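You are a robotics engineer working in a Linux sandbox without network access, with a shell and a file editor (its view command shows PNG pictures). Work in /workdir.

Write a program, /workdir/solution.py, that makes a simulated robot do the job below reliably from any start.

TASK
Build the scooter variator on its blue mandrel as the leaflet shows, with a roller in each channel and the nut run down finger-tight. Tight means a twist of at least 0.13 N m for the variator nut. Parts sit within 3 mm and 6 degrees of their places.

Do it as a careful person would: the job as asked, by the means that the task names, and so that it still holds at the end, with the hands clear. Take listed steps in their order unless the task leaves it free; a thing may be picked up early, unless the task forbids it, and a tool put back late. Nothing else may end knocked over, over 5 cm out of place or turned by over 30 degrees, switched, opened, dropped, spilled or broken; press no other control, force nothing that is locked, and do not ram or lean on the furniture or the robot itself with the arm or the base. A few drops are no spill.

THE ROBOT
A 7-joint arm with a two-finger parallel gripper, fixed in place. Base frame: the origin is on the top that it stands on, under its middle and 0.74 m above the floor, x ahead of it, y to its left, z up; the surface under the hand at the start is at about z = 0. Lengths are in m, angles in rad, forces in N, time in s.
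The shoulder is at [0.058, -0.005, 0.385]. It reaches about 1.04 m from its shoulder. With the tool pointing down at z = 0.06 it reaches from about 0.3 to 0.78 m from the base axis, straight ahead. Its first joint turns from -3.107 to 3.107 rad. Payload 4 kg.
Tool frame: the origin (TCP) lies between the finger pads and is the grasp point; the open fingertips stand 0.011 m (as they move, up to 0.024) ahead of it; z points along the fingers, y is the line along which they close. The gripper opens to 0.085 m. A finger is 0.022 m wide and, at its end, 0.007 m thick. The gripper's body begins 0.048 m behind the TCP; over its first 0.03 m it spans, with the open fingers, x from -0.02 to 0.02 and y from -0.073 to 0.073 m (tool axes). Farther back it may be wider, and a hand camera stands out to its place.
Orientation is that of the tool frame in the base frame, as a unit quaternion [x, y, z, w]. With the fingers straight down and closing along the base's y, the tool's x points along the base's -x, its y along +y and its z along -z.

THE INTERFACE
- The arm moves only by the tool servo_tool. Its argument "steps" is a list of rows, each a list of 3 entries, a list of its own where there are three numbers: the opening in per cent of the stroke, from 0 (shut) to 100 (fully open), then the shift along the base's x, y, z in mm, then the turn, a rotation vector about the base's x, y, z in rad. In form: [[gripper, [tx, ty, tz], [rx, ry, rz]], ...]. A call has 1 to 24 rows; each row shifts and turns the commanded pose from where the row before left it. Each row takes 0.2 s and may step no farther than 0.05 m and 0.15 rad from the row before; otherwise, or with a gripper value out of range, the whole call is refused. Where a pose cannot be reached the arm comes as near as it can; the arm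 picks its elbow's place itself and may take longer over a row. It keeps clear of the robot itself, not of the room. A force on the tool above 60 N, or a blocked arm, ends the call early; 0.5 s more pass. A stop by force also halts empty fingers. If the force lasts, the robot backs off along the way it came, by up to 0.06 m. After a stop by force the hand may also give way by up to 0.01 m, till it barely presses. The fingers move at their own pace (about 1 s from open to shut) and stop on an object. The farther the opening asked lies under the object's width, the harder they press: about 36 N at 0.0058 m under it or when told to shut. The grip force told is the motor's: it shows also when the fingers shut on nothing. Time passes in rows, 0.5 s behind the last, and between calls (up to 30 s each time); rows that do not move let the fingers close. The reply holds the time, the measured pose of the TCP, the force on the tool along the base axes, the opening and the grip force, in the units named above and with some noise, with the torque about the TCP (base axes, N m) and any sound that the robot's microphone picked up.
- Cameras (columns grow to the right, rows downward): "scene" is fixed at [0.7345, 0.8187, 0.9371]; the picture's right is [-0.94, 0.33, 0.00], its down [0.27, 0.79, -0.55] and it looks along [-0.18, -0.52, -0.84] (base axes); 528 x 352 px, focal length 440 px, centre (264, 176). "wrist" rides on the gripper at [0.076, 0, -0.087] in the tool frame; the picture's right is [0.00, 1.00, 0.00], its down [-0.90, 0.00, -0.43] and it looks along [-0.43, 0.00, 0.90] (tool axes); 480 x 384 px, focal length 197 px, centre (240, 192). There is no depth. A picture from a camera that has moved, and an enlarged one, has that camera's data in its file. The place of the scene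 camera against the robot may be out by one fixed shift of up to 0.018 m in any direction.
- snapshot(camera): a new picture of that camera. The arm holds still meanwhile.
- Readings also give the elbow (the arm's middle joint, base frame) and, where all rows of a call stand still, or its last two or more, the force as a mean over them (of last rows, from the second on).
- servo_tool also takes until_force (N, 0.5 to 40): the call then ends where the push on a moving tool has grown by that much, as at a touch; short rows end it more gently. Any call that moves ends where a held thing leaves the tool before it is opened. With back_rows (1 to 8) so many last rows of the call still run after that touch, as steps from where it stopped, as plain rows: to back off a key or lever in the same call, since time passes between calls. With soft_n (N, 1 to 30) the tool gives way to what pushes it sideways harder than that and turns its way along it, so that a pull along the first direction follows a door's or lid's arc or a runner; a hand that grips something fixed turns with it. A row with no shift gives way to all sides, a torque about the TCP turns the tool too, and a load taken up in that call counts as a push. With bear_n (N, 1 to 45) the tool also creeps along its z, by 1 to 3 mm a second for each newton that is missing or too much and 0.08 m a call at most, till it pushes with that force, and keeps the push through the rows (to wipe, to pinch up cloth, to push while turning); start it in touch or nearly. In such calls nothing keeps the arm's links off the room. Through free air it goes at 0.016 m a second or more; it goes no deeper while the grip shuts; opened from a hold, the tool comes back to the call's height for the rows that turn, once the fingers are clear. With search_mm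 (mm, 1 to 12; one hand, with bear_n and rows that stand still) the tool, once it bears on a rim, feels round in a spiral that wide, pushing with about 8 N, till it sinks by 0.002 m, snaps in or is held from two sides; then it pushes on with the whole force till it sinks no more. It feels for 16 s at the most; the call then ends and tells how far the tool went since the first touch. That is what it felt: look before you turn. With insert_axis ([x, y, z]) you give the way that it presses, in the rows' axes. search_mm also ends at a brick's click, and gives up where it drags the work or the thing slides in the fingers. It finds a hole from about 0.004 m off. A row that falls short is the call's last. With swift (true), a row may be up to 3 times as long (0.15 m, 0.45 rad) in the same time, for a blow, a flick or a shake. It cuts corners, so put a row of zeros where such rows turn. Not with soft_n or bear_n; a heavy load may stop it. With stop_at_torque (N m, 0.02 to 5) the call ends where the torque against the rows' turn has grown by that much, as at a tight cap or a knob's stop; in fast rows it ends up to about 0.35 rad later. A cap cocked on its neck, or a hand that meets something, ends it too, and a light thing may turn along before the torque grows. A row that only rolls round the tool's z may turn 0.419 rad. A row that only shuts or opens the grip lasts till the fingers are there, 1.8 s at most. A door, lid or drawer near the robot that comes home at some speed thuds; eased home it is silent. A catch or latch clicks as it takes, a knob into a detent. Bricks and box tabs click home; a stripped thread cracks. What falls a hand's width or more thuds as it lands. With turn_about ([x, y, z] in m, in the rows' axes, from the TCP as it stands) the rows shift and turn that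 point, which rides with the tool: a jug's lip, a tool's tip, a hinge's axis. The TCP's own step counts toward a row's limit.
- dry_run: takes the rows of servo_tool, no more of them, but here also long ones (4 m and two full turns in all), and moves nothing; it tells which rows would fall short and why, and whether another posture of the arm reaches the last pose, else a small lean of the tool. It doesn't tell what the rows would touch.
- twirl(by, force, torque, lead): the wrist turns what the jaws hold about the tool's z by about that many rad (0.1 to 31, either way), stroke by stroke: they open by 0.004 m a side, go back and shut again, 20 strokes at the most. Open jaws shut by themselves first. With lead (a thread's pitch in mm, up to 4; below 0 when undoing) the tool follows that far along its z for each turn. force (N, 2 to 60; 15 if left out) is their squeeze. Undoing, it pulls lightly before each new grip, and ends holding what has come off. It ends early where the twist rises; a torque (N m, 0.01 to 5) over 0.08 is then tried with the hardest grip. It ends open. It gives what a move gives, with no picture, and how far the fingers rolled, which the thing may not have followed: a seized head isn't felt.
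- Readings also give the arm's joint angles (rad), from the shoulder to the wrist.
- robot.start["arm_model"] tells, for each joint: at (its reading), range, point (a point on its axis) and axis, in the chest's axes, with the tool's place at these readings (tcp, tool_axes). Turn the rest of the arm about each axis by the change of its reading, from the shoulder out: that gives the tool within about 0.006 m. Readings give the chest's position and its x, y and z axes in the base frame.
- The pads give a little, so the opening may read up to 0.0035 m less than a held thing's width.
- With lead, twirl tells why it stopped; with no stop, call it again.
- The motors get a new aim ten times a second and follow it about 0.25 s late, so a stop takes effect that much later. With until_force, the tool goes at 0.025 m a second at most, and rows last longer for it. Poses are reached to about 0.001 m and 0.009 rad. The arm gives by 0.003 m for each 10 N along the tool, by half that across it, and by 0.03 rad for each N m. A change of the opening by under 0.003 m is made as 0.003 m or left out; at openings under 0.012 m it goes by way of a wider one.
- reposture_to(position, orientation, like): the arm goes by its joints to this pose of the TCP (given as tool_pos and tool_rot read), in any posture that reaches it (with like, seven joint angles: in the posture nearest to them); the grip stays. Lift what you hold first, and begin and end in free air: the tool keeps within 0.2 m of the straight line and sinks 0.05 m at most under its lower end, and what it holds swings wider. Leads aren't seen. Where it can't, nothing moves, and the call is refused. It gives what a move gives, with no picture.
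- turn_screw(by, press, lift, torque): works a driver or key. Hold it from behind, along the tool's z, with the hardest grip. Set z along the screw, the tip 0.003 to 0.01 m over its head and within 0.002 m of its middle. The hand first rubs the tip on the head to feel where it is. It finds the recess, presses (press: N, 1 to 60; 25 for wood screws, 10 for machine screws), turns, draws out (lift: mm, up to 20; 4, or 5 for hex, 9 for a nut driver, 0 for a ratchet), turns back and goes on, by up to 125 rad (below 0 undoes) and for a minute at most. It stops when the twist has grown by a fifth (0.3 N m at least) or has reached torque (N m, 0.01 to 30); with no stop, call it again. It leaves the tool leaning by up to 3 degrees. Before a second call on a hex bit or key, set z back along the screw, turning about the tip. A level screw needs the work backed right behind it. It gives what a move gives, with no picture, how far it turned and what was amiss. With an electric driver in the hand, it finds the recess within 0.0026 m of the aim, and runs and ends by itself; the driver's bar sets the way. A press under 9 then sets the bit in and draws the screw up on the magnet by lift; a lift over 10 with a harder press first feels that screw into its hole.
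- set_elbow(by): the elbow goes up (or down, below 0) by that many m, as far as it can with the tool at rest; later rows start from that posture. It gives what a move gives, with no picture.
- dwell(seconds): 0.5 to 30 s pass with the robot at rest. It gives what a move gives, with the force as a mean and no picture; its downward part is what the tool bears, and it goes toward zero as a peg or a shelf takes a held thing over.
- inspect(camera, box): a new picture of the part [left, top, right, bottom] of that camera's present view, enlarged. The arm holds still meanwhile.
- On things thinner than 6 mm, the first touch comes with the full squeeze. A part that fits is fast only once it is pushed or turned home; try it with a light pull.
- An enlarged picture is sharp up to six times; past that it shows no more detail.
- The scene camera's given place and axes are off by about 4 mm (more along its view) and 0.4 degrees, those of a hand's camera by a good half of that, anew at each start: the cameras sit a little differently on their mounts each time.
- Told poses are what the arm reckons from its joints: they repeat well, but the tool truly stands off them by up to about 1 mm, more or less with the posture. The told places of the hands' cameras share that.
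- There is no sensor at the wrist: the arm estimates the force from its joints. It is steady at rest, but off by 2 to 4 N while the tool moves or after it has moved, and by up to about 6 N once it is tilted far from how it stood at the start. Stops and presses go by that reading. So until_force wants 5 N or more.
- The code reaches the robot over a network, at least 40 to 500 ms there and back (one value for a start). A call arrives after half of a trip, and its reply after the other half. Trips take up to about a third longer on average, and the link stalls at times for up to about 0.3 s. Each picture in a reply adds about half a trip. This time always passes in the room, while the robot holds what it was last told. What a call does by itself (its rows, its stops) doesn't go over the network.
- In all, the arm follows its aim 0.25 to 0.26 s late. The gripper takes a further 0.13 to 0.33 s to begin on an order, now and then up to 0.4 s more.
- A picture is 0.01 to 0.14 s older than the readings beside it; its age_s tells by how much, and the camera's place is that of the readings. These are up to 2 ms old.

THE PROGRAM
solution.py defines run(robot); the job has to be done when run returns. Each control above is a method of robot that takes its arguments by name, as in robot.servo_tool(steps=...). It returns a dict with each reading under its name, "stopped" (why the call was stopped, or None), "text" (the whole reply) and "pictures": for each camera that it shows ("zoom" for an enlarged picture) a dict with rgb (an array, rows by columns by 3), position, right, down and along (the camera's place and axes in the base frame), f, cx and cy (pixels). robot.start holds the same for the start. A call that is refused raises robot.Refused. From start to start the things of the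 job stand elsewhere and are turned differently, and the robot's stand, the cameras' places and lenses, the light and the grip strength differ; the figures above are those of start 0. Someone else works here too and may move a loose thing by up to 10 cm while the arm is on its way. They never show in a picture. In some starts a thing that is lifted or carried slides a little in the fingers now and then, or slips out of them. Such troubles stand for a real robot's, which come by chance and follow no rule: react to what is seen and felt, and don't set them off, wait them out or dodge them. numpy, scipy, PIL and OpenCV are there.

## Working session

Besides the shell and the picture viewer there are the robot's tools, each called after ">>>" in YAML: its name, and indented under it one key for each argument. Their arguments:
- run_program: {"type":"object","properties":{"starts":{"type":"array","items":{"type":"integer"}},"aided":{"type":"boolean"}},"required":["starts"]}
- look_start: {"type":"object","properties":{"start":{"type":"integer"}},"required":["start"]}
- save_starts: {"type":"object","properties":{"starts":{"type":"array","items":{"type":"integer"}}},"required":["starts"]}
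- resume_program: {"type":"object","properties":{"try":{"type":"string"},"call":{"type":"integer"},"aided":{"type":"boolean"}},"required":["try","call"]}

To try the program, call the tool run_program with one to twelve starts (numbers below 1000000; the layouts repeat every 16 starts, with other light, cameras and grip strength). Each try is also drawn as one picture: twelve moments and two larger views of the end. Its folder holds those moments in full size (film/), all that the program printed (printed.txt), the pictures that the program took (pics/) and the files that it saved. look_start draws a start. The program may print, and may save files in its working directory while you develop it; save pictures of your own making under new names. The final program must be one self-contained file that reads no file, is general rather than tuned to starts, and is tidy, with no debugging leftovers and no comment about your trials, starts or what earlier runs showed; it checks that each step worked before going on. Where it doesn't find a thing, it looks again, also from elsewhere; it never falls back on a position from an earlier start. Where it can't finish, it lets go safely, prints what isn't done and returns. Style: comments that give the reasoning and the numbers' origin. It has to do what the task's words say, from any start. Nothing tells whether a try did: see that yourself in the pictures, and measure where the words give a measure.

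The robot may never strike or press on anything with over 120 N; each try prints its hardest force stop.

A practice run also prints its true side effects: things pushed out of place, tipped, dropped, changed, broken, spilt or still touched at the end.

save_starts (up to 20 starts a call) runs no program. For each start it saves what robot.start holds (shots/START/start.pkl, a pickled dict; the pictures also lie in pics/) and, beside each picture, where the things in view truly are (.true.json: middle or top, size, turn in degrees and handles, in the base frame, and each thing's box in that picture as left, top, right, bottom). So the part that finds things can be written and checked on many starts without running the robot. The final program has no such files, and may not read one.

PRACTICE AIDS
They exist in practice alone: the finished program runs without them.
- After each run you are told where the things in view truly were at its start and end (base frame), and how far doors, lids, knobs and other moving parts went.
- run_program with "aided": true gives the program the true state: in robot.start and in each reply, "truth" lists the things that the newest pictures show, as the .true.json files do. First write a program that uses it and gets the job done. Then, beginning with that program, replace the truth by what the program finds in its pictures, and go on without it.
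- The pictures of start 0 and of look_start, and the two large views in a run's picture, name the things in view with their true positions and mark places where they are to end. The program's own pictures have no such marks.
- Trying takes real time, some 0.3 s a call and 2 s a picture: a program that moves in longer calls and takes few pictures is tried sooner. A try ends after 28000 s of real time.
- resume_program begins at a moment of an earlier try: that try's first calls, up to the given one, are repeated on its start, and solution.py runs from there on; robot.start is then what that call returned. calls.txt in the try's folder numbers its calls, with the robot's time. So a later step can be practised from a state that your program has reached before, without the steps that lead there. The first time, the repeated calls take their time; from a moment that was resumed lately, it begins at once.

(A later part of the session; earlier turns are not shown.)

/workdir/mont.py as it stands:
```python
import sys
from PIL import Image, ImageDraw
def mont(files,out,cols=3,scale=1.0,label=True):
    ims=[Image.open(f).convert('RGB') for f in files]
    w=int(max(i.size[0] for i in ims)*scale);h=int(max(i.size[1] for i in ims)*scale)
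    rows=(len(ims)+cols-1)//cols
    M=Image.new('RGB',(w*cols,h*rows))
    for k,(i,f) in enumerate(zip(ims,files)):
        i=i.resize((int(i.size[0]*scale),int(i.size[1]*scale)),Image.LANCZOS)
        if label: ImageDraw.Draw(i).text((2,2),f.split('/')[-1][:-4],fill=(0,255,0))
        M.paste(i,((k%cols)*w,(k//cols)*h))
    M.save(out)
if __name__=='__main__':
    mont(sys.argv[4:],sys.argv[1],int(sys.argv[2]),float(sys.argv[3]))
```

>>> run_program:
  starts: [0,1,2,4,6,7,11,15]

```text
start 0: the program ran to its end; ended at 569 s after 435 calls; force stops 0; side effects: none; picture: runs/018_start0/film.png
truly, at the start (base frame, m): starter dog middle [0.549, 0.43, 0.005], turned 6.0 degrees; finned drive face middle [0.691, 0.47, 0.016], turned -67.0 degrees; copper shim middle [0.485, 0.352, 0.015], turned -113.0 degrees; long drive boss middle [0.618, 0.337, 0.018], turned -94.0 degrees; sliding face middle [0.899, 0.315, 0.021], turned 23.0 degrees; roller weight middle [0.617, 0.098, 0.01], turned -27.0 degrees; roller weight middle [0.719, 0.305, 0.01], turned 83.0 degrees; roller weight middle [0.764, 0.339, 0.01], turned 96.0 degrees; roller weight middle [0.624, 0.019, 0.01], turned -147.0 degrees; roller weight middle [0.745, 0.23, 0.01], turned -134.0 degrees; roller weight middle [0.513, -0.122, 0.01], turned 90.0 degrees; ramp plate middle [0.511, 0.063, 0.009], turned 105.0 degrees; slide guide middle [0.381, 0.269, 0.008], turned 77.0 degrees; slide guide middle [0.682, 0.138, 0.008], turned -115.0 degrees; slide guide middle [0.421, 0.365, 0.008], turned -161.0 degrees; spacer collar middle [0.482, -0.086, 0.006], turned -89.0 degrees
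truly, at the end (base frame, m): finned drive face middle [0.633, 0.216, 0.05], turned -95.0 degrees; copper shim middle [0.633, 0.216, 0.066], turned -128.0 degrees; long drive boss middle [0.633, 0.216, 0.085], turned -139.0 degrees; sliding face middle [0.899, 0.315, 0.021], turned 23.0 degrees; roller weight middle [0.617, 0.098, 0.01], turned -27.0 degrees; roller weight middle [0.719, 0.305, 0.01], turned 83.0 degrees; roller weight middle [0.764, 0.339, 0.01], turned 96.0 degrees; roller weight middle [0.624, 0.019, 0.01], turned -147.0 degrees; roller weight middle [0.745, 0.23, 0.01], turned -134.0 degrees; roller weight middle [0.513, -0.122, 0.01], turned 90.0 degrees; ramp plate middle [0.511, 0.063, 0.009], turned 105.0 degrees; slide guide middle [0.381, 0.269, 0.008], turned 77.0 degrees; slide guide middle [0.682, 0.138, 0.008], turned -115.0 degrees; slide guide middle [0.421, 0.365, 0.008], turned -161.0 degrees; spacer collar middle [0.482, -0.086, 0.006], turned -89.0 degrees; steel washer middle [0.462, 0.297, 0.015], turned -113.0 degrees
Not finished: no sliding face was found

start 1: the program ran to its end; ended at 1827 s after 687 calls; force stops 0; side effects: none; picture: runs/018_start1/film.png
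truly, at the start (base frame, m): starter dog middle [0.52, 0.28, 0.005], turned -23.0 degrees; finned drive face middle [0.619, 0.505, 0.016], turned -105.0 degrees; copper shim middle [0.456, 0.199, 0.015], turned -154.0 degrees; long drive boss middle [0.689, 0.303, 0.018], turned 172.0 degrees; sliding face middle [0.808, 0.336, 0.021], turned -133.0 degrees; roller weight middle [0.635, -0.004, 0.01], turned 52.0 degrees; roller weight middle [0.553, -0.144, 0.01], turned -134.0 degrees; roller weight middle [0.607, 0.328, 0.01], turned -145.0 degrees; roller weight middle [0.446, 0.061, 0.01], turned -168.0 degrees; roller weight middle [0.686, 0.155, 0.01], turned 18.0 degrees; roller weight middle [0.72, 0.027, 0.01], turned 61.0 degrees; ramp plate middle [0.554, 0.08, 0.009], turned 142.0 degrees; slide guide middle [0.458, 0.319, 0.008], turned -92.0 degrees; slide guide middle [0.349, 0.133, 0.008], turned -169.0 degrees; slide guide middle [0.544, -0.052, 0.008], turned -152.0 degrees; spacer collar middle [0.333, 0.069, 0.006], turned 176.0 degrees
truly, at the end (base frame, m): finned drive face middle [0.633, 0.215, 0.05], turned -136.0 degrees; sliding face middle [0.632, 0.215, 0.088], turned -137.0 degrees; ramp plate middle [0.633, 0.216, 0.106], turned 103.0 degrees; slide guide middle [0.586, 0.205, 0.102], turned -167.0 degrees; slide guide middle [0.664, 0.181, 0.102], turned -47.0 degrees; slide guide middle [0.646, 0.26, 0.102], turned 73.0 degrees; spacer collar middle [0.633, 0.216, 0.121], turned -173.0 degrees; steel washer middle [0.633, 0.216, 0.128], turned -163.0 degrees; variator nut middle [0.633, 0.216, 0.136], turned -158.0 degrees; shim rest middle [0.429, 0.186, 0.007], turned -154.0 degrees; roller holder middle [0.735, 0.12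, 0.004], turned -135.0 degrees
The variator is built.

start 2: the program ran to its end; ended at 906 s after 482 calls; force stops 0; side effects: none; picture: runs/018_start2/film.png
truly, at the start (base frame, m): starter dog middle [0.115, 0.531, 0.005], turned -157.0 degrees; finned drive face middle [0.089, 0.732, 0.016], turned -105.0 degrees; copper shim middle [0.205, 0.445, 0.015], turned -90.0 degrees; long drive boss middle [0.28, 0.66, 0.018], turned -4.0 degrees; sliding face middle [0.425, 0.771, 0.021], turned 13.0 degrees; roller weight middle [0.314, 0.276, 0.01], turned 126.0 degrees; roller weight middle [0.203, 0.624, 0.01], turned -10.0 degrees; roller weight middle [0.211, 0.72, 0.01], turned 56.0 degrees; roller weight middle [0.37, 0.623, 0.01], turned -128.0 degrees; roller weight middle [0.169, 0.255, 0.01], turned -112.0 degrees; roller weight middle [0.374, 0.494, 0.01], turned 117.0 degrees; ramp plate middle [0.299, 0.411, 0.009], turned 90.0 degrees; slide guide middle [0.216, 0.499, 0.008], turned -179.0 degrees; slide guide middle [0.417, 0.283, 0.008], turned 103.0 degrees; slide guide middle [0.376, 0.297, 0.008], turned 153.0 degrees; spacer collar middle [0.091, 0.426, 0.006], turned -58.0 degrees
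truly, at the end (base frame, m): 
drive boss: it slipped out
sliding face: it slipped out
sliding face: it slipped out
sliding face: it slipped out
sliding face: there is no room for the fingers
sliding face: there is no room for the fingers
sliding face: there is no room for the fingers
Not finished: the sliding face couldn't be built in

start 4: the program ran to its end; ended at 286 s after 213 calls; force stops 0; side effects: none; picture: runs/018_start4/film.png
truly, at the start (base frame, m): starter dog middle [0.195, 0.645, 0.005], turned 29.0 degrees; finned drive face middle [0.16, 0.768, 0.016], turned 5.0 degrees; copper shim middle [0.203, 0.468, 0.015], turned -103.0 degrees; long drive boss middle [0.338, 0.706, 0.018], turned 136.0 degrees; sliding face middle [0.401, 0.81, 0.021], turned -75.0 degrees; roller weight middle [0.351, 0.647, 0.01], turned -90.0 degrees; roller weight middle [0.477, 0.533, 0.01], turned -38.0 degrees; roller weight middle [0.381, 0.581, 0.01], turned 33.0 degrees; roller weight middle [0.205, 0.586, 0.01], turned -120.0 degrees; roller weight middle [0.472, 0.588, 0.008], turned -98.0 degrees; roller weight middle [0.282, 0.288, 0.01], turned 153.0 degrees; ramp plate middle [0.325, 0.445, 0.009], turned -125.0 degrees; slide guide middle [0.427, 0.292, 0.008], turned 103.0 degrees; slide guide middle [0.364, 0.311, 0.008], turned -65.0 degrees; slide guide middle [0.233, 0.291, 0.008], turned 31.0 degrees; spacer collar middle [0.13, 0.431, 0.006], turned -179.0 degrees
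truly, at the end (base frame, m): finned drive face middle [0.295, 0.6, 0.05], turned 0.0 degrees; copper shim middle [0.203, 0.468, 0.015], turned -103.0 degrees; long drive boss middle [0.338, 0.706, 0.018], turned 136.0 degrees; sliding face middle [0.401, 0.81, 0.021], turned -75.0 degrees; roller weight middle [0.351, 0.647, 0.01], turned -90.0 degrees; roller weight middle [0.477, 0.533, 0.01], turned -38.0 degrees; roller weight middle [0.381, 0.581, 0.01], turned 33.0 degrees; roller weight middle [0.205, 0.586, 0.01], turned -120.0 degrees; roller weight middle [0.472, 0.588, 0.008], turned -98.0 degrees; roller weight middle [0.282, 0.288, 0.01], turned 153.0 degrees; ramp plate middle [0.325, 0.445, 0.009], turned -125.0 degrees; slide guide middle [0.427, 0.292, 0.008], turned 103.0 degrees; slide guide middle [0.364, 0.311, 0.008], turned -65.0 degrees; slide guide middle [0.233, 0.291, 0.008], turned 31.0 degrees; spacer collar middle [0.13, 0.431, 0.006], turned -179.0 degrees; steel washer middle [0.189, 0.409, 0.015], turned -103.0 degrees
copper shim: there is no room for the fingers
copper shim: there is no room for the fingers
copper shim: there is no room to look at it
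copper shim: there is no room to look at it
copper shim: there is no room to look at it
copper shim: there is no room to look at it
Not finished: the copper shim couldn't be built in

start 6: the program ran to its end; ended at 1610 s after 668 calls; force stops 0; side effects: none; picture: runs/018_start6/film.png
truly, at the start (base frame, m): starter dog middle [0.44, 0.304, 0.005], turned 135.0 degrees; finned drive face middle [0.571, 0.369, 0.016], turned -43.0 degrees; copper shim middle [0.329, 0.124, 0.015], turned -139.0 degrees; long drive boss middle [0.326, 0.222, 0.018], turned 108.0 degrees; sliding face middle [0.722, 0.215, 0.021], turned 50.0 degrees; roller weight middle [0.456, -0.113, 0.01], turned 68.0 degrees; roller weight middle [0.438, 0.209, 0.01], turned -145.0 degrees; roller weight middle [0.406, 0.177, 0.01], turned -149.0 degrees; roller weight middle [0.518, 0.254, 0.01], turned 86.0 degrees; roller weight middle [0.405, 0.255, 0.01], turned -69.0 degrees; roller weight middle [0.603, 0.19, 0.01], turned 154.0 degrees; ramp plate middle [0.392, 0.013, 0.009], turned -116.0 degrees; slide guide middle [0.25, 0.272, 0.008], turned 8.0 degrees; slide guide middle [0.26, -0.018, 0.008], turned 17.0 degrees; slide guide middle [0.49, -0.076, 0.008], turned -43.0 degrees; spacer collar middle [0.176, 0.051, 0.006], turned 88.0 degrees
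truly, at the end (base frame, m): finned drive face middle [0.491, 0.145, 0.05], turned -74.0 degrees; sliding face middle [0.491, 0.145, 0.088], turned 105.0 degrees; ramp plate middle [0.491, 0.145, 0.106], turned -135.0 degrees; slide guide middle [0.447, 0.133, 0.102], turned -166.0 degrees; slide guide middle [0.525, 0.112, 0.102], turned -46.0 degrees; slide guide middle [0.504, 0.19, 0.102], turned 75.0 degrees; spacer collar middle [0.491, 0.145, 0.121], turned 84.0 degrees; steel washer middle [0.492, 0.145, 0.128], turned -142.0 degrees; variator nut middle [0.491, 0.145, 0.136], turned -108.0 degrees; shim rest middle [0.306, 0.105, 0.007], turned -139.0 degrees; roller holder middle [0.594, 0.049, 0.004], turned -135.0 degrees; variator leaflet middle [0.685, -0.104, 0.133], turned -135.0 degrees
The variator is built.

start 7: the program ran to its end; ended at 1505 s after 795 calls; force stops 0; side effects: none; picture: runs/018_start7/film.png
truly, at the start (base frame, m): starter dog middle [0.323, 0.614, 0.005], turned 94.0 degrees; finned drive face middle [0.064, 0.722, 0.016], turned 31.0 degrees; copper shim middle [0.105, 0.419, 0.015], turned -67.0 degrees; long drive boss middle [0.223, 0.358, 0.018], turned 47.0 degrees; sliding face middle [0.286, 0.736, 0.021], turned 155.0 degrees; roller weight middle [0.406, 0.709, 0.01], turned -92.0 degrees; roller weight middle [0.316, 0.547, 0.01], turned 17.0 degrees; roller weight middle [0.381, 0.411, 0.017], turned 120.0 degrees; roller weight middle [0.372, 0.22, 0.01], turned 161.0 degrees; roller weight middle [0.285, 0.389, 0.01], turned 66.0 degrees; roller weight middle [0.431, 0.483, 0.01], turned 32.0 degrees; ramp plate middle [0.09, 0.541, 0.009], turned -35.0 degrees; slide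 guide middle [0.302, 0.473, 0.008], turned -134.0 degrees; slide guide middle [0.364, 0.329, 0.008], turned -140.0 degrees; slide guide middle [0.435, 0.443, 0.008], turned -7.0 degrees; spacer collar middle [0.289, 0.264, 0.006], turned 14.0 degrees
truly, at the end (base frame, m): finned drive face middle [0.245, 0.5, 0.05], turned 29.0 degrees; sliding face middle [0.245, 0.5, 0.088], turned 156.0 degrees; ramp plate middle [0.245, 0.5, 0.107], turned -84.0 degrees; slide guide middle [0.302, 0.473, 0.008], turned -134.0 degrees; slide guide middle [0.218, 0.538, 0.102], turned 126.0 degrees; slide guide middle [0.293, 0.505, 0.102], turned 6.0 degrees; spacer collar middle [0.289, 0.264, 0.006], turned 14.0 degrees; steel washer middle [0.128, 0.363, 0.015], turned -67.0 degrees; variator nut middle [0.492, 0.271, 0.007], turned -23.0 degrees; roller holder middle [0.385, 0.505, 0.004], turned -90.0 degrees; variator leaflet middle [0.567, 0.534, 0.133], turned -93.0 degrees; shim rest middle [0.116, 0.391, 0.007], turned -67.0 degrees
roller: the arm fell short of its aim
slide guide: there is no room for the fingers
slide guide: there is no room for the fingers
slide guide: there is no room for the fingers
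slide guide: there is no room for the fingers
slide guide: there is no room for the fingers
slide guide: there is no room for the fingers
slide guide: there is no room for the fingers
Not finished: the slide guide couldn't be built in

start 11: the program ran to its end; ended at 1792 s after 730 calls; force stops 0; side effects: none; picture: runs/018_start11/film.png
truly, at the start (base frame, m): starter dog middle [0.73, 0.307, 0.005], turned 62.0 degrees; finned drive face middle [0.718, 0.491, 0.016], turned -130.0 degrees; copper shim middle [0.471, 0.188, 0.015], turned -158.0 degrees; long drive boss middle [0.611, 0.39, 0.018], turned 111.0 degrees; sliding face middle [0.883, 0.276, 0.021], turned -48.0 degrees; roller weight middle [0.662, 0.124, 0.01], turned -162.0 degrees; roller weight middle [0.82, 0.129, 0.01], turned 131.0 degrees; roller weight middle [0.743, 0.223, 0.01], turned 19.0 degrees; roller weight middle [0.543, 0.25, 0.01], turned 169.0 degrees; roller weight middle [0.612, -0.012, 0.01], turned -29.0 degrees; roller weight middle [0.604, 0.334, 0.01], turned 114.0 degrees; ramp plate middle [0.542, 0.079, 0.009], turned -162.0 degrees; slide guide middle [0.42, 0.279, 0.008], turned -91.0 degrees; slide guide middle [0.58, -0.031, 0.008], turned -103.0 degrees; slide guide middle [0.522, -0.097, 0.008], turned 175.0 degrees; spacer collar middle [0.356, 0.114, 0.006], turned 67.0 degrees
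truly, at the end (base frame, m): finned drive face middle [0.633, 0.215, 0.05], turned -135.0 degrees; sliding face middle [0.633, 0.215, 0.088], turned -18.0 degrees; ramp plate middle [0.633, 0.216, 0.106], turned -139.0 degrees; slide guide middle [0.587, 0.206, 0.102], turned -168.0 degrees; slide guide middle [0.648, 0.26, 0.102], turned 72.0 degrees; slide guide middle [0.664, 0.18, 0.102], turned -49.0 degrees; spacer collar middle [0.633, 0.216, 0.121], turned 60.0 degrees; steel washer middle [0.633, 0.216, 0.128], turned -154.0 degrees; variator nut middle [0.633, 0.216, 0.136], turned 18.0 degrees; shim rest middle [0.444, 0.177, 0.007], turned -158.0 degrees; roller holder middle [0.735, 0.12, 0.004], turned -135.0 degrees
sliding face: the arm fell short of its aim
ramp plate: it isn't where it was
The variator is built.

start 15: the program ran to its end; ended at 824 s after 408 calls; force stops 0; side effects: vr roller4 is still touched; picture: runs/018_start15/film.png
truly, at the start (base frame, m): starter dog middle [0.554, 0.242, 0.005], turned -36.0 degrees; finned drive face middle [0.548, 0.404, 0.016], turned 152.0 degrees; copper shim middle [0.336, 0.225, 0.015], turned -120.0 degrees; long drive boss middle [0.455, -0.025, 0.018], turned 134.0 degrees; sliding face middle [0.729, 0.269, 0.021], turned -128.0 degrees; roller weight middle [0.393, 0.106, 0.01], turned -49.0 degrees; roller weight middle [0.403, 0.04, 0.01], turned -6.0 degrees; roller weight middle [0.622, 0.0, 0.01], turned -142.0 degrees; roller weight middle [0.522, -0.025, 0.008], turned -20.0 degrees; roller weight middle [0.302, 0.05, 0.01], turned 130.0 degrees; roller weight middle [0.403, 0.187, 0.01], turned 37.0 degrees; ramp plate middle [0.428, 0.284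, 0.009], turned 47.0 degrees; slide guide middle [0.285, 0.098, 0.008], turned -37.0 degrees; slide guide middle [0.282, -0.015, 0.008], turned 18.0 degrees; slide guide middle [0.406, -0.045, 0.008], turned -37.0 degrees; spacer collar middle [0.246, -0.075, 0.006], turned -20.0 degrees
truly, at the end (base frame, m): finned drive face middle [0.492, 0.145, 0.05], turned -179.0 degrees; long drive boss middle [0.492, 0.145, 0.085], turned 160.0 degrees; sliding face middle [0.492, 0.146, 0.088], turned -12.0 degrees; roller weight middle [0.393, 0.106, 0.01], turned -49.0 degrees; roller weight middle [0.51, 0.166, 0.088], turned 48.0 degrees; roller weight middle [0.518, 0.14, 0.088], turned 168.0 degrees; roller weight middle [0.473, 0.126, 0.088], turned -132.0 degrees; roller weight middle [0.403, 0.167, 0.052], turned -31.0 degrees; roller weight middle [0.398, 0.203, 0.01], turned -34.0 degrees; ramp plate middle [0.428, 0.284, 0.009], turned 47.0 degrees; slide guide middle [0.285, 0.098, 0.008], turned -37.0 degrees; slide guide middle [0.282, -0.015, 0.008], turned 18.0 degrees; slide guide middle [0.406, -0.045, 0.008], turned -37.0 degrees; spacer collar middle [0.246, -0.075, 0.006], turned -20.0 degrees; steel washer middle [0.306, 0.172, 0.015], turned -120.0 degrees; variator nut middle [0.192, 0.123, 0.007], turned 51.0 degrees
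roller: it slipped out
Not finished: there is no room to set the roller down
```

```bash
cd /workdir; for s in 1 6 11; do echo "--- $s"; sed -n '/== washer/,$p' runs/018_start$s/log.txt | grep -v '^  go' | sed -e 's/| ft_force.*| width/| width/' -e 's/| joint angles.*| fingers/| fingers/' | cut -c1-260; done
```

```text
--- 1
== washer 0 t 1448
  d107_find_washer 0.988 at [401.6 172.7 15.3] [('drive boss', np.float64(0.36), np.float64(-3.969))]
  d108_rest_rest 0.785 at [404.0 174.0 6.9] 25.7
  grip cost 0.246 yaw/tilt 2.83 0 open 0.0402 turn None r 0.383
  d109_hover_washer 0.949 at [401.3 172.8 15.5] [-0.34 0.12 0.27]
  lower  miss [-0.18 0.08 -0.26] [0.7, -3.3, 2.4]
  closed 28.1 for 28.2 33.6
  d110_hand_washer 0.854 at [632.8 216.0 161.0] [0.58 0.07 -0.18] [0.05 -0.01 0.25]
  d111_turn_ramp 0.893 at [632.8 215.8 106.6] -4.72 [0.18 0.48 97.9]
  d112_turn_sliding 0.8 at [632.2 215.4 88.3] -0.00261 [-0.34 0.11 67.1]
  lower  miss [-0.12 0.24 2.2] [-0.2, -1.6, 3.4]
  reached 0.183 over seat; planned 0
  d113_check_washer 0.924 at [632.4 215.5 128.6] [-0.36 -0.28 0.22] 2.76
STATE 17 call 646
== nut 0 t 1519
  d114_find_nut 0.945 at [674.4 361.8 6.5] [('copper shim', np.float64(0.36), np.float64(-4.296)), ('roller', np.float64(0.58), np.float64(57.203))]
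  grip cost 0.00831 yaw/tilt -28.5 0 open 0.034 turn None r 0.713
  d115_hover_nut 0.953 at [674.6 361.8 6.7] [0.15 -0.04 0.27]
  lower  miss [-0.05 0.03 -0.32] [-0.6, -0.5, 0.9]
  closed 22 for 22 34.2
  d116_hand_nut 0.783 at [631.8 216.1 165.3] [0.24 -0.03 0.38] [0.34 0.60 0.54]
  d117_turn_ramp 0.914 at [632.6 215.9 106.6] 4.73 [-0.01 0.54 97.9]
  d118_turn_sliding 0.838 at [632.0 215.5 88.3] -0.0292 [-0.57 0.21 67.1]
  lower stopped in row 5: the force on the tool changed by as much a miss [0.59 0.11 7.2] [1.4, -2.5, 1.6]
  reached 7.19 over seat; planned 9
twirl time: 1646.7 | tool_pos: [0.633, 0.2162, 0.1618] | tool_rot: [-0.579, 0.815, 0.003, 0.001] | width: 0.0327 | grip_force: 0.1 | fingers rolled: 14.992 | strokes: 6
twirl time: 1719.5 | tool_pos: [0.6332, 0.2156, 0.1588] | tool_rot: [0.828, -0.561, -0.004, 0.008] | width: 0.0327 | grip_force: 0.0 | fingers rolled: 14.992 | strokes: 6
twirl time: 1772.8 | tool_pos: [0.6329, 0.2156, 0.1582] | tool_rot: [0.999, -0.035, 0.002, -0.001] | width: 0.0331 | grip_force: 0.0 | fingers rolled: 8.081 | strokes: 6 | stopped: the twist at the wrist rose to the torque asked for
twirl time: 1786.6 | tool_pos: [0.6327, 0.2157, 0.158] | tool_rot: [0.998, -0.068, 0.001, -0.002] | width: 0.0293 | grip_force: 0.1 | fingers rolled: 0.035 | strokes: 2 | stopped: the twist at the wrist rose to the torque asked for
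  d119_check_nut 0.924 at [631.9 215.1 137.5] [-0.63 -0.77 1.3] 52.3
--- 6
== washer 0 t 1254
  d115_find_washer 0.981 at [283.6 85.0 15.2] [('drive boss', np.float64(0.59), np.float64(82.683))]
  d116_rest_rest 0.846 at [286.4 87.6 7.4] 40.9
  grip cost 0.449 yaw/tilt 13.5 -10 open 0.0402 turn None r 0.243
  d117_hover_washer 0.962 at [283.5 84.9 15.5] [-0.08 -0.13 0.36]
  lower  miss [0.35 -0.48 -0.31] [-0.2, 2.5, 1.9]
  closed 27.6 for 28.2 40
  d118_hand_washer 0.977 at [489.9 145.4 160.2] [-0.18 -0.54 0.19] [-0.04 -0.51 -0.03]
  d119_turn_ramp 0.801 at [491.4 145.0 106.7] -0.944 [0.07 0.43 97.9]
  d120_turn_sliding 0.766 at [490.9 144.9 88.4] 0.0229 [-0.38 0.34 67.1]
  lower stopped in row 6: the force on the tool changed by as much a miss [0.65 -0.04 1.9] [0.2, 0.5, 1.4]
  reached -0.138 over seat; planned 0
  d121_check_washer 0.911 at [492.2 144.8 128.1] [0.79 -0.21 -0.37] -1.16
STATE 17 call 631
== nut 0 t 1323
  d122_find_nut 0.957 at [349.6 -109.7 6.2] [('copper shim', np.float64(0.43), np.float64(19.688)), ('roller', np.float64(0.57), np.float64(53.543))]
  grip cost 0.00597 yaw/tilt 22.7 0 open 0.034 turn None r 0.31
  d123_hover_nut 0.959 at [349.1 -109.7 6.9] [-0.56 -0.00 0.61]
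  lower  miss [0.23 0.00 0.07] [1.6, 0.9, 1.3]
  closed 21.9 for 22 39.4
  d124_hand_nut 0.873 at [491.0 144.9 165.5] [0.33 -0.59 -0.13] [-0.13 -0.35 7.4]
  d125_turn_ramp 0.873 at [491.4 144.9 106.4] 2.42 [0.13 0.35 97.7]
  d126_turn_sliding 0.848 at [491.0 144.8 88.2] -0.0033 [-0.29 0.26 67.0]
  lower stopped in row 5: the force on the tool changed by as much a miss [-0.25 0.04 7.0] [0.5, 2.7, 2.2]
  reached 6.96 over seat; planned 9
twirl time: 1443.8 | tool_pos: [0.4915, 0.145, 0.1624] | tool_rot: [-0.633, 0.774, 0.005, 0.001] | width: 0.0324 | grip_force: 0.1 | fingers rolled: 14.992 | strokes: 6
twirl time: 1507.3 | tool_pos: [0.4909, 0.1447, 0.1593] | tool_rot: [0.099, 0.995, 0.004, 0.0] | width: 0.0321 | grip_force: 0.1 | fingers rolled: 14.137 | strokes: 6
twirl time: 1560.7 | tool_pos: [0.4914, 0.1451, 0.1573] | tool_rot: [0.76, -0.65, -0.003, 0.0] | width: 0.0324 | grip_force: 0.2 | fingers rolled: 8.308 | strokes: 5 | stopped: the twist at the wrist rose to the torque asked for
twirl time: 1573.7 | tool_pos: [0.4912, 0.1451, 0.1582] | tool_rot: [0.767, -0.641, 0.0, -0.001] | width: 0.0312 | grip_force: 0.1 | fingers rolled: 0.0 | strokes: 2 | stopped: the twist at the wrist rose to the torque asked for
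  d127_check_nut 0.872 at [491.1 144.9 136.4] [-0.35 -0.01 0.16] 42.8
--- 11
== washer 0 t 1416
  d112_find_washer 0.988 at [416.3 166.2 15.1] [('drive boss', np.float64(0.45), np.float64(19.421))]
  d113_rest_rest 0.825 at [417.9 167.0 7.2] 21.6
  grip cost 0.306 yaw/tilt 3.01 0 open 0.0402 turn None r 0.393
  d114_hover_washer 0.914 at [415.4 166.1 15.3] [-0.90 -0.05 0.15]
  lower  miss [-0.01 0.50 -0.32] [-0.7, 0.0, 2.0]
  closed 27.6 for 28.2 34.4
  d115_hand_washer 0.933 at [632.2 216.0 160.4] [0.49 -0.01 0.32] [0.08 -0.20 0.15]
  d116_turn_ramp 0.863 at [632.9 215.4 106.3] -4.33 [-0.15 0.06 97.9]
  d117_turn_sliding 0.846 at [632.4 215.1 88.0] -0.0171 [-0.70 -0.27 67.0]
  lower  miss [0.70 0.44 2.0] [-0.9, -1.0, 6.3]
  reached 0.00701 over seat; planned 0
  d118_check_washer 0.908 at [632.9 216.2 128.5] [0.00 0.71 0.37] 1.71
STATE 17 call 690
== nut 0 t 1480
  d119_find_nut 0.959 at [344.6 46.5 6.2] [('copper shim', np.float64(0.41), np.float64(11.186)), ('roller', np.float64(0.59), np.float64(60.073))]
  grip cost 0.00179 yaw/tilt 10.2 0 open 0.034 turn None r 0.288
  d120_hover_nut 0.855 at [344.6 47.0 6.4] [-0.00 0.48 0.21]
  lower  miss [-0.28 -0.26 0.79] [0.2, 0.8, 3.0]
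  closed 22 for 22 34.6
  d121_hand_nut 0.786 at [632.7 215.4 165.7] [0.25 -0.02 -0.17] [0.53 0.60 0.47]
  d122_turn_ramp 0.895 at [633.3 215.4 106.3] -0.0582 [0.21 0.02 97.9]
  d123_turn_sliding 0.865 at [632.7 215.1 87.9] -0.00528 [-0.34 -0.31 67.0]
  lower stopped in row 5: the force on the tool changed by as much a miss [0.02 0.47 7.6] [-0.1, -0.2, 3.3]
  reached 7.6 over seat; planned 9
twirl time: 1612.8 | tool_pos: [0.6332, 0.2156, 0.1623] | tool_rot: [-0.582, 0.813, 0.001, -0.003] | width: 0.0329 | grip_force: 0.0 | fingers rolled: 14.992 | strokes: 6
twirl time: 1673.9 | tool_pos: [0.6328, 0.216, 0.1606] | tool_rot: [-0.18, 0.984, -0.006, 0.002] | width: 0.0329 | grip_force: 0.0 | fingers rolled: 13.439 | strokes: 5
twirl time: 1738.3 | tool_pos: [0.6328, 0.2156, 0.1569] | tool_rot: [0.998, -0.069, -0.005, -0.004] | width: 0.0333 | grip_force: 0.1 | fingers rolled: 9.669 | strokes: 6 | stopped: the twist at the wrist rose to the torque asked for
twirl time: 1752.2 | tool_pos: [0.6336, 0.2154, 0.158] | tool_rot: [0.995, -0.102, -0.002, 0.0] | width: 0.0293 | grip_force: 0.1 | fingers rolled: 0.035 | strokes: 2 | stopped: the twist at the wrist rose to the torque asked for
  d124_check_nut 0.815 at [632.6 216.0 136.0] [-0.66 0.63 0.12] 48
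```

View /workdir/runs/018_start1/film.png

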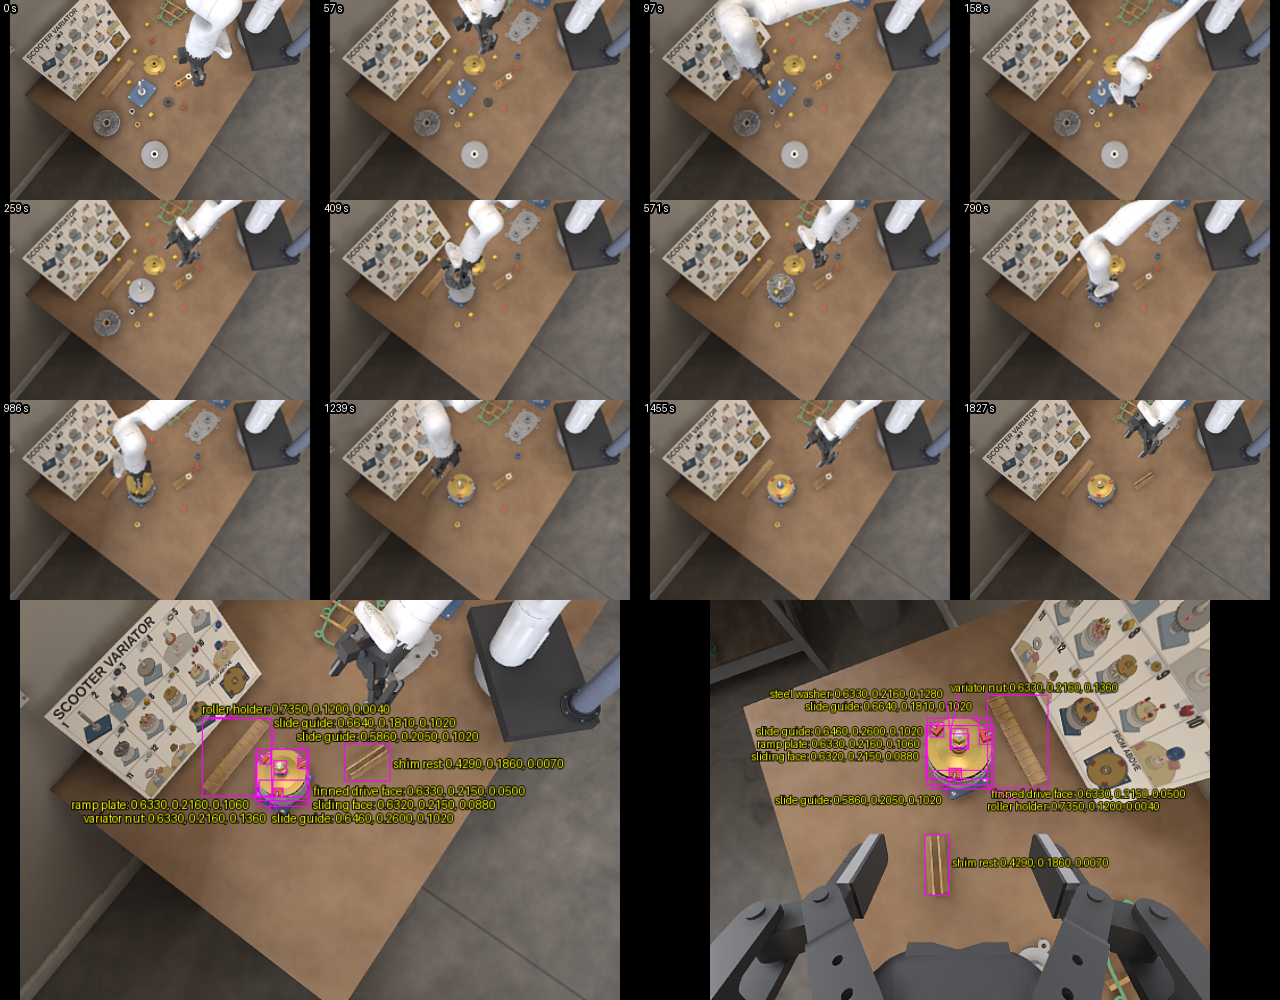

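```bash
cd /workdir && echo "--- 0"; grep -E "^sightings|^mount" runs/018_start0/log.txt | cut -c1-900; sed -n '/== sliding/,$p' runs/018_start0/log.txt | grep -v '^  go' | cut -c1-220 | head -30; echo "--- 2"; sed -n '/== drive boss/,$p' runs/018_start2/log.txt | cut -c1-200 | head -120
```

```text
--- 0
mount [1.3 2.3 2.2] [3.5 0.59 -0.57] mandrel [632.1 215.7 0.33] 45 9
sightings [('spacer', 481, -85), ('slide', -72, -353), ('roller', 511, -122), ('drive', 174, -462), ('drive', 295, -339), ('drive', 140, -180), ('ramp', 508, 62), ('slide', 420, 364), ('slide', 380, 268), ('washer', 460, 296), ('drive', 302, 6), ('starter', 548, 429), ('roller', 615, 98), ('drive', 619, 337), ('slide', 681, 138), ('copper', 483, 352), ('nut', 676, -88), ('nut', 719, 305), ('roller', 623, 18), ('roller', 743, 229), ('drive', 272, -359), ('nut', 764, 338), ('finned', 690, 469)]
== sliding face 0 t 326
  REFUSED [1.3 -0.10 -0.10 1.9 -0.01 1.4 -0.62] [1.5 0.14 0.0 1.7 0.11 1.2 -0.68]
  REFUSED [1.4 -0.10 -0.07 1.9 -0.01 1.4 0.65] [1.5 0.14 0.0 1.7 -0.11 1.2 0.68]
  REFUSED [1.4 -0.10 -0.09 1.9 -0.01 1.4 -0.63] [1.9 0.14 0.0 1.7 0.11 1.2 -0.68]
  REFUSED [1.1 0.24 -0.92 1.7 0.33 1.2 -0.89] [1.5 0.14 0.0 1.7 0.11 1.2 -0.68]
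--- 2
== drive boss 0 t 295
  go t 298 miss [-0.60 0.60 0.50] 0 j [1.2 0.38 0.01 2.2 -0.04 0.14 0.03] z 0.23 
  go t 300 miss [-0.06 0.49 -0.26] 0.253 j [1.2 0.59 0.01 1.7 -0.01 0.37 0.02] z 0.235 
  d025_find_drive 0.885 at [280.1 659.5 17.6] [('washer', np.float64(0.47), np.float64(30.938))]
  grip cost 0.00104 yaw/tilt -6.72 0 open 0.036 turn None r 0.695
  go t 310 miss [-0.03 -0.15 -0.80] 0.379 j [1.3 1.1 0.02 0.53 -0.02 1.5 -0.11] z 0.23 
  go t 312 miss [0.37 0.45 1.3] 0.302 j [1.2 1.3 0.01 0.66 -0.02 1.2 -0.10] z 0.0844 
  d026_hover_drive 0.912 at [280.1 659.6 18.1] [-0.04 0.12 0.51]
  go t 315 miss [-0.49 -0.27 -1.3] 0.466 j [1.2 1.3 0.01 0.66 -0.02 1.2 -0.11] z 0.0699 
  lower  miss [0.21 -0.07 0.74] [0.6, 0.7, 2.4]
  go t 317 miss [0.21 -0.07 0.74] 0.396 j [1.3 1.3 0.02 0.66 -0.01 1.1 -0.11] z 0.0399 
  closed 24.2 for 24 39
  go t 320 miss [-0.30 0.0 1.7] 0.162 j [1.3 1.3 0.01 0.67 -0.01 1.2 -0.11] z 0.0854 stopped in row 4: the held thing left the tool; the commanded pose is now the measured one
SETBACK it slipped out at [280.1 659.3 87.1]
  go t 324 miss [-0.50 0.10 0.10] 0.162 j [1.3 1.2 0.01 0.58 -0.01 1.4 -0.11] z 0.192 
== drive boss 1 t 326
  go t 328 miss [0.0 0.30 0.0] 0 j [1.3 1.1 0.01 0.51 -0.00 1.5 -0.11] z 0.23 
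  go t 332 miss [-0.53 0.04 -0.30] 0.183 j [1.2 0.59 -0.02 1.8 0.01 0.34 -0.00] z 0.23 
  go t 334 miss [0.57 -0.16 0.14] 0.233 j [1.2 0.63 -0.01 1.8 0.02 0.29 -0.01] z 0.21 
  d027_find_drive 0.939 at [281.6 657.4 17.6] [('washer', np.float64(0.43), np.float64(15.33))]
  grip cost 0.00094 yaw/tilt 5.89 0 open 0.036 turn None r 0.694
  go t 340 miss [-0.20 -0.10 -0.20] 0 j [1.2 0.59 -0.01 1.8 0.02 0.35 -0.01] z 0.23 
  go t 345 miss [-0.10 -0.31 -0.60] 0.0642 j [1.2 1.1 -0.02 0.53 0.02 1.5 0.10] z 0.23 
  go t 347 miss [-0.00 0.29 1.1] 0.0642 j [1.2 1.3 -0.03 0.68 0.03 1.2 0.09] z 0.0844 
  d028_hover_drive 0.908 at [281.3 658.0 18.3] [-0.30 0.59 0.66]
  go t 349 miss [-0.01 0.10 -0.56] 0.0642 j [1.2 1.3 -0.03 0.68 0.03 1.2 0.09] z 0.0701 
  lower  miss [0.09 -0.00 -0.76] [1.1, 0.1, 2.0]
  go t 351 miss [0.09 -0.00 -0.76] 0.0642 j [1.2 1.3 -0.03 0.67 0.03 1.1 0.09] z 0.0401 
  closed 23.8 for 24 39.8
  go t 355 miss [-0.40 -0.40 0.70] 0.162 j [1.2 1.3 -0.03 0.68 0.03 1.2 0.09] z 0.0847 
  go t 357 miss [0.40 0.30 -0.20] 0 j [1.2 1.1 -0.04 0.52 0.03 1.5 0.10] z 0.23 
  go t 360 miss [0.05 0.41 0.30] 0.0703 j [1.2 0.83 -0.01 1.2 0.01 1.2 0.10] z 0.23 
  go t 361 miss [-0.25 -0.49 -0.24] 0.158 j [1.2 0.87 -0.02 1.2 0.01 1.1 0.10] z 0.198 
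  d029_hand_drive 0.915 at [295.5 548.8 176.4] [0.57 -0.71 0.38] [-0.04 0.09 -0.80]
  go t 363 miss [0.92 0.04 -0.22] 0.273 j [1.2 0.87 -0.01 1.2 0.01 1.1 0.09] z 0.192 
  lower  miss [-0.88 0.74 2.1] [2.5, 3.1, 4.7]
  go t 368 miss [-0.88 0.74 2.1] 0.456 j [1.2 0.99 -0.02 1.3 0.02 0.88 0.09] z 0.105 
  reached 0.0865 over seat; planned 0
  go t 371 miss [0.30 0.30 1.3] 0.162 j [1.2 0.87 -0.02 1.2 0.02 1.1 0.08] z 0.192 
  go t 374 miss [-0.20 0.0 0.50] 0 j [1.2 0.83 -0.03 1.2 0.02 1.1 0.08] z 0.23 
  go t 378 miss [-0.41 0.03 -0.30] 0.193 j [1.2 0.38 -0.01 2.2 0.03 0.12 -0.02] z 0.23 
  go t 380 miss [-0.01 0.13 0.40] 0.156 j [1.2 0.49 -0.00 2.2 0.03 -0.02 -0.03] z 0.187 
  d030_check_drive 0.907 at [295.1 549.3 85.0] [-0.16 -0.03 0.24] -8.91
STATE 4 call 220
== sliding face 0 t 380
  go t 383 miss [-0.30 -0.60 0.20] 0 j [1.2 0.38 -0.01 2.2 0.03 0.13 -0.02] z 0.23 
  go t 387 miss [-0.03 -0.16 -0.46] 0.347 j [1.1 0.90 -0.02 1.1 0.02 0.69 -0.00] z 0.233 
  d031_find_sliding 0.962 at [425.2 769.9 20.9] [('finned drive face', np.float64(0.82), np.float64(391.863))]
  grip cost 0.695 yaw/tilt -6.07 25 open 0.0482 turn None r 0.847
  go t 404 miss [-0.40 0.28 -0.20] 0.186 j [1.2 1.2 0.04 0.44 0.01 1.1 -0.13] z 0.23 
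  go t 406 miss [0.92 0.94 2.7] 0.459 j [1.2 1.4 0.04 0.44 0.02 0.87 -0.15] z 0.0938 
  d032_hover_sliding 0.944 at [425.3 769.7 21.4] [0.13 -0.23 0.49]
  go t 409 miss [-0.71 0.27 0.24] 0.559 j [1.2 1.4 0.05 0.44 0.02 0.85 -0.14] z 0.0793 
  lower  miss [0.09 -0.93 -2.4] [-1.4, 0.8, 3.2]
  go t 411 miss [0.09 -0.93 -2.4] 0.468 j [1.1 1.5 0.04 0.41 0.01 0.83 -0.14] z 0.0493 
  closed 35.9 for 36.2 39.1
  go t 415 miss [0.20 -0.60 -1.5] 0.113 j [1.1 1.4 0.04 0.45 0.02 0.87 -0.13] z 0.0929 stopped in row 4: the held thing left the tool; the commanded pose is now the measured one
SETBACK it slipped out at [422.4 763.9 91.4]
  go t 419 miss [0.0 -0.90 -0.30] 0.114 j [1.1 1.3 0.04 0.39 0.02 1.0 -0.13] z 0.192 
== sliding face 1 t 421
  go t 423 miss [0.0 0.60 0.90] 0 j [1.1 1.3 0.03 0.29 0.02 1.1 -0.12] z 0.23 
  go t 426 miss [0.28 0.13 0.20] 0.127 j [1.1 0.88 -0.03 1.2 0.04 0.67 -0.02] z 0.23 
  go t 427 miss [-0.12 0.03 0.34] 0.299 j [1.1 0.91 -0.03 1.2 0.04 0.62 -0.02] z 0.21 
  d033_find_sliding 0.96 at [427.9 772.9 21.0] [('finned drive face', np.float64(0.78), np.float64(358.993))]
  grip cost 0.695 yaw/tilt -6.11 25 open 0.0482 turn None r 0.851
  go t 444 miss [-0.30 0.50 0.30] 0 j [1.1 0.88 -0.03 1.2 0.04 0.67 -0.02] z 0.23 
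  go t 447 miss [-0.06 -0.15 0.20] 0.25 j [1.1 1.2 0.03 0.40 0.03 1.1 -0.13] z 0.23 
  go t 449 miss [-0.15 0.22 -0.60] 0.273 j [1.2 1.4 0.04 0.39 0.03 0.90 -0.15] z 0.0939 
  d034_hover_sliding 0.95 at [427.5 772.8 21.5] [-0.41 -0.09 0.49]
  go t 451 miss [0.66 -0.19 1.3] 0.188 j [1.1 1.4 0.03 0.40 0.03 0.88 -0.14] z 0.0794 
  lower  miss [-0.04 -0.39 -1.5] [-0.1, -0.4, 1.6]
  go t 453 miss [-0.04 -0.39 -1.5] 0.283 j [1.1 1.5 0.04 0.38 0.03 0.84 -0.14] z 0.0494 
  closed 35.9 for 36.2 39.4
  go t 457 miss [0.30 0.80 1.9] 0.113 j [1.2 1.4 0.04 0.41 0.03 0.89 -0.15] z 0.0929 stopped in row 4: the held thing left the tool; the commanded pose is now the measured one
SETBACK it slipped out at [424.5 768.8 94.8]
  go t 461 miss [0.10 -0.30 -1.4] 0 j [1.1 1.3 0.03 0.32 0.03 1.1 -0.14] z 0.192 
== sliding face 2 t 463
  go t 464 miss [-0.31 0.83 0.0] 0.113 j [1.2 1.2 0.03 0.38 0.03 1.1 -0.14] z 0.23 
  go t 467 miss [0.45 -0.76 -0.30] 0.182 j [1.1 0.89 -0.01 1.1 0.01 0.68 -0.01] z 0.23 
  go t 468 miss [-0.35 1.1 0.64] 0.182 j [1.1 0.92 -0.01 1.1 0.01 0.64 -0.01] z 0.21 
  d035_find_sliding 0.958 at [427.5 772.3 21.0] [('finned drive face', np.float64(0.79), np.float64(370.154))]
  grip cost 0.695 yaw/tilt -6.03 25 open 0.0482 turn None r 0.85
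  go t 484 miss [-0.10 0.10 0.10] 0.192 j [1.1 0.90 -0.01 1.1 0.01 0.68 -0.01] z 0.23 
  go t 486 miss [0.28 -0.11 -0.30] 0.226 j [1.2 1.2 0.05 0.40 0.01 1.1 -0.13] z 0.23 
  go t 488 miss [-0.21 -0.04 0.23] 0.151 j [1.2 1.4 0.05 0.42 0.01 0.88 -0.14] z 0.0939 
  d036_hover_sliding 0.955 at [427.2 772.0 21.3] [-0.32 -0.25 0.37]
  go t 491 miss [0.40 -0.09 0.86] 0.494 j [1.2 1.4 0.05 0.39 0.01 0.88 -0.13] z 0.0792 
  lower  miss [-0.50 -0.39 -1.6] [0.7, 0.8, 1.6]
  go t 493 miss [-0.50 -0.39 -1.6] 0.305 j [1.2 1.5 0.05 0.37 0.01 0.85 -0.14] z 0.0492 
  closed 35.9 for 36.2 39.2
  go t 497 miss [-0.20 -0.50 -1.4] 0.143 j [1.2 1.4 0.05 0.43 0.01 0.87 -0.14] z 0.0942 
  go t 499 miss [-0.12 0.24 0.60] 0.262 j [1.2 1.2 0.04 0.41 0.02 1.1 -0.13] z 0.23 
  go t 503 miss [3.1 6.5 4.1] 0.471 j [1.1 0.61 -0.01 1.7 -0.20 0.38 0.36] z 0.23 the held thing left the tool; the commanded pose is now the measured one
SETBACK it slipped out at [297.1 550.8 234.1]
  go t 510 miss [-0.21 0.13 0.30] 0.441 j [1.2 0.38 -0.01 2.2 0.01 0.12 -0.00] z 0.23 
  go t 511 miss [0.19 0.03 -0.40] 0.436 j [1.1 0.48 -0.02 2.2 0.01 -0.01 -0.01] z 0.19 
  d037_check_sliding 0.064 at [294.8 548.8 91.6] [-0.47 -0.56 3.4] 18
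  go t 543 miss [-0.50 -0.90 0.50] 0.158 j [1.1 0.38 -0.02 2.2 0.01 0.13 -0.01] z 0.23 
  go t 548 miss [-0.03 0.07 -0.30] 0.0901 j [1.1 0.84 0.02 1.1 -0.11 1.2 -1.4] z 0.23 
  go t 549 miss [0.47 0.47 0.92] 0.166 j [1.1 0.85 0.02 1.2 -0.11 1.1 -1.4] z 0.215 
  d038_check_sliding 0.073 at [295.2 549.1 90.9] [-0.09 -0.29 2.7] 43.4
== sliding face 3 t 549
  go t 582 miss [-0.40 -1.3 -0.80] 0.161 j [1.1 0.84 0.02 1.1 -0.11 1.2 -1.4] z 0.23 
  go t 587 miss [0.05 0.37 -0.10] 0.184 j [1.1 0.44 -0.02 2.1 0.07 0.18 -0.07] z 0.23 
  go t 588 miss [-0.25 -0.03 0.24] 0.293 j [1.1 0.48 -0.02 2.1 0.08 0.12 -0.07] z 0.21 
  d039_find_sliding 0 at [294.9 550.0 21.0] [('finned drive face', 0.0, nan)]
  go t 602 miss [0.10 -0.60 -0.30] 0 j [1.1 0.43 -0.04 2.1 0.07 0.18 -0.06] z 0.23 
  go t 606 miss [0.31 -0.05 0.20] 0.253 j [0.11 -0.10 0.03 1.9 0.0 1.4 0.64] z 0.433 
  go t 610 miss [-0.68 0.20 -0.20] 0.27 j [0.57 -0.10 -0.05 1.9 -0.01 1.4 0.65] z 0.433 
  go t 613 miss [-0.43 0.29 -0.40] 0.332 j [1.2 -0.10 -0.02 1.9 0.00 1.4 0.64] z 0.433 
  go t 617 miss [-0.57 -0.16 -0.20] 0.248 j [1.6 -0.10 -0.10 1.9 -0.01 1.4 0.65] z 0.433 
  REFUSED [1.6 -0.10 -0.10 1.9 -0.01 1.4 0.65] [2.0 0.14 0.0 1.7 -0.11 1.2 0.68]
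  go t 623 miss [98.3 -70.0 9.5] 10.9 j [3.1 -0.14 1.1 1.8 0.09 1.3 0.51] z 0.421 
  go t 629 miss [-0.56 0.30 0.38] 0.138 j [1.6 0.14 0.01 1.7 -0.11 1.2 0.69] z 0.421 
  go t 632 miss [0.57 0.04 0.08] 0.259 j [1.2 0.14 -0.02 1.7 -0.11 1.2 0.68] z 0.421 
  go t 635 miss [0.33 -0.62 0.28] 0.274 j [0.83 0.14 0.04 1.7 -0.12 1.2 0.69] z 0.421 
  go t 638 miss [0.15 -0.36 -0.32] 0.312 j [0.41 0.14 -0.01 1.7 -0.11 1.2 0.69] z 0.421 
  go t 641 miss [-0.10 0.41 -0.77] 0.252 j [0.57 0.38 -0.03 1.4 -0.19 1.1 0.70] z 0.414 
  go t 644 miss [-0.48 0.66 -0.17] 0.447 j [0.87 0.38 -0.03 1.4 -0.19 1.1 0.70] z 0.414 
  go t 647 miss [-0.38 -0.14 0.13] 0.4 j [1.2 0.38 -0.04 1.4 -0.19 1.1 0.70] z 0.414 
```

```bash
cd /workdir && python mont.py pics/a.png 2 1 runs/018_start0/map.png runs/018_start4/map.png runs/018_start15/map.png runs/018_start2/map.png
```

```text
(no output)
```

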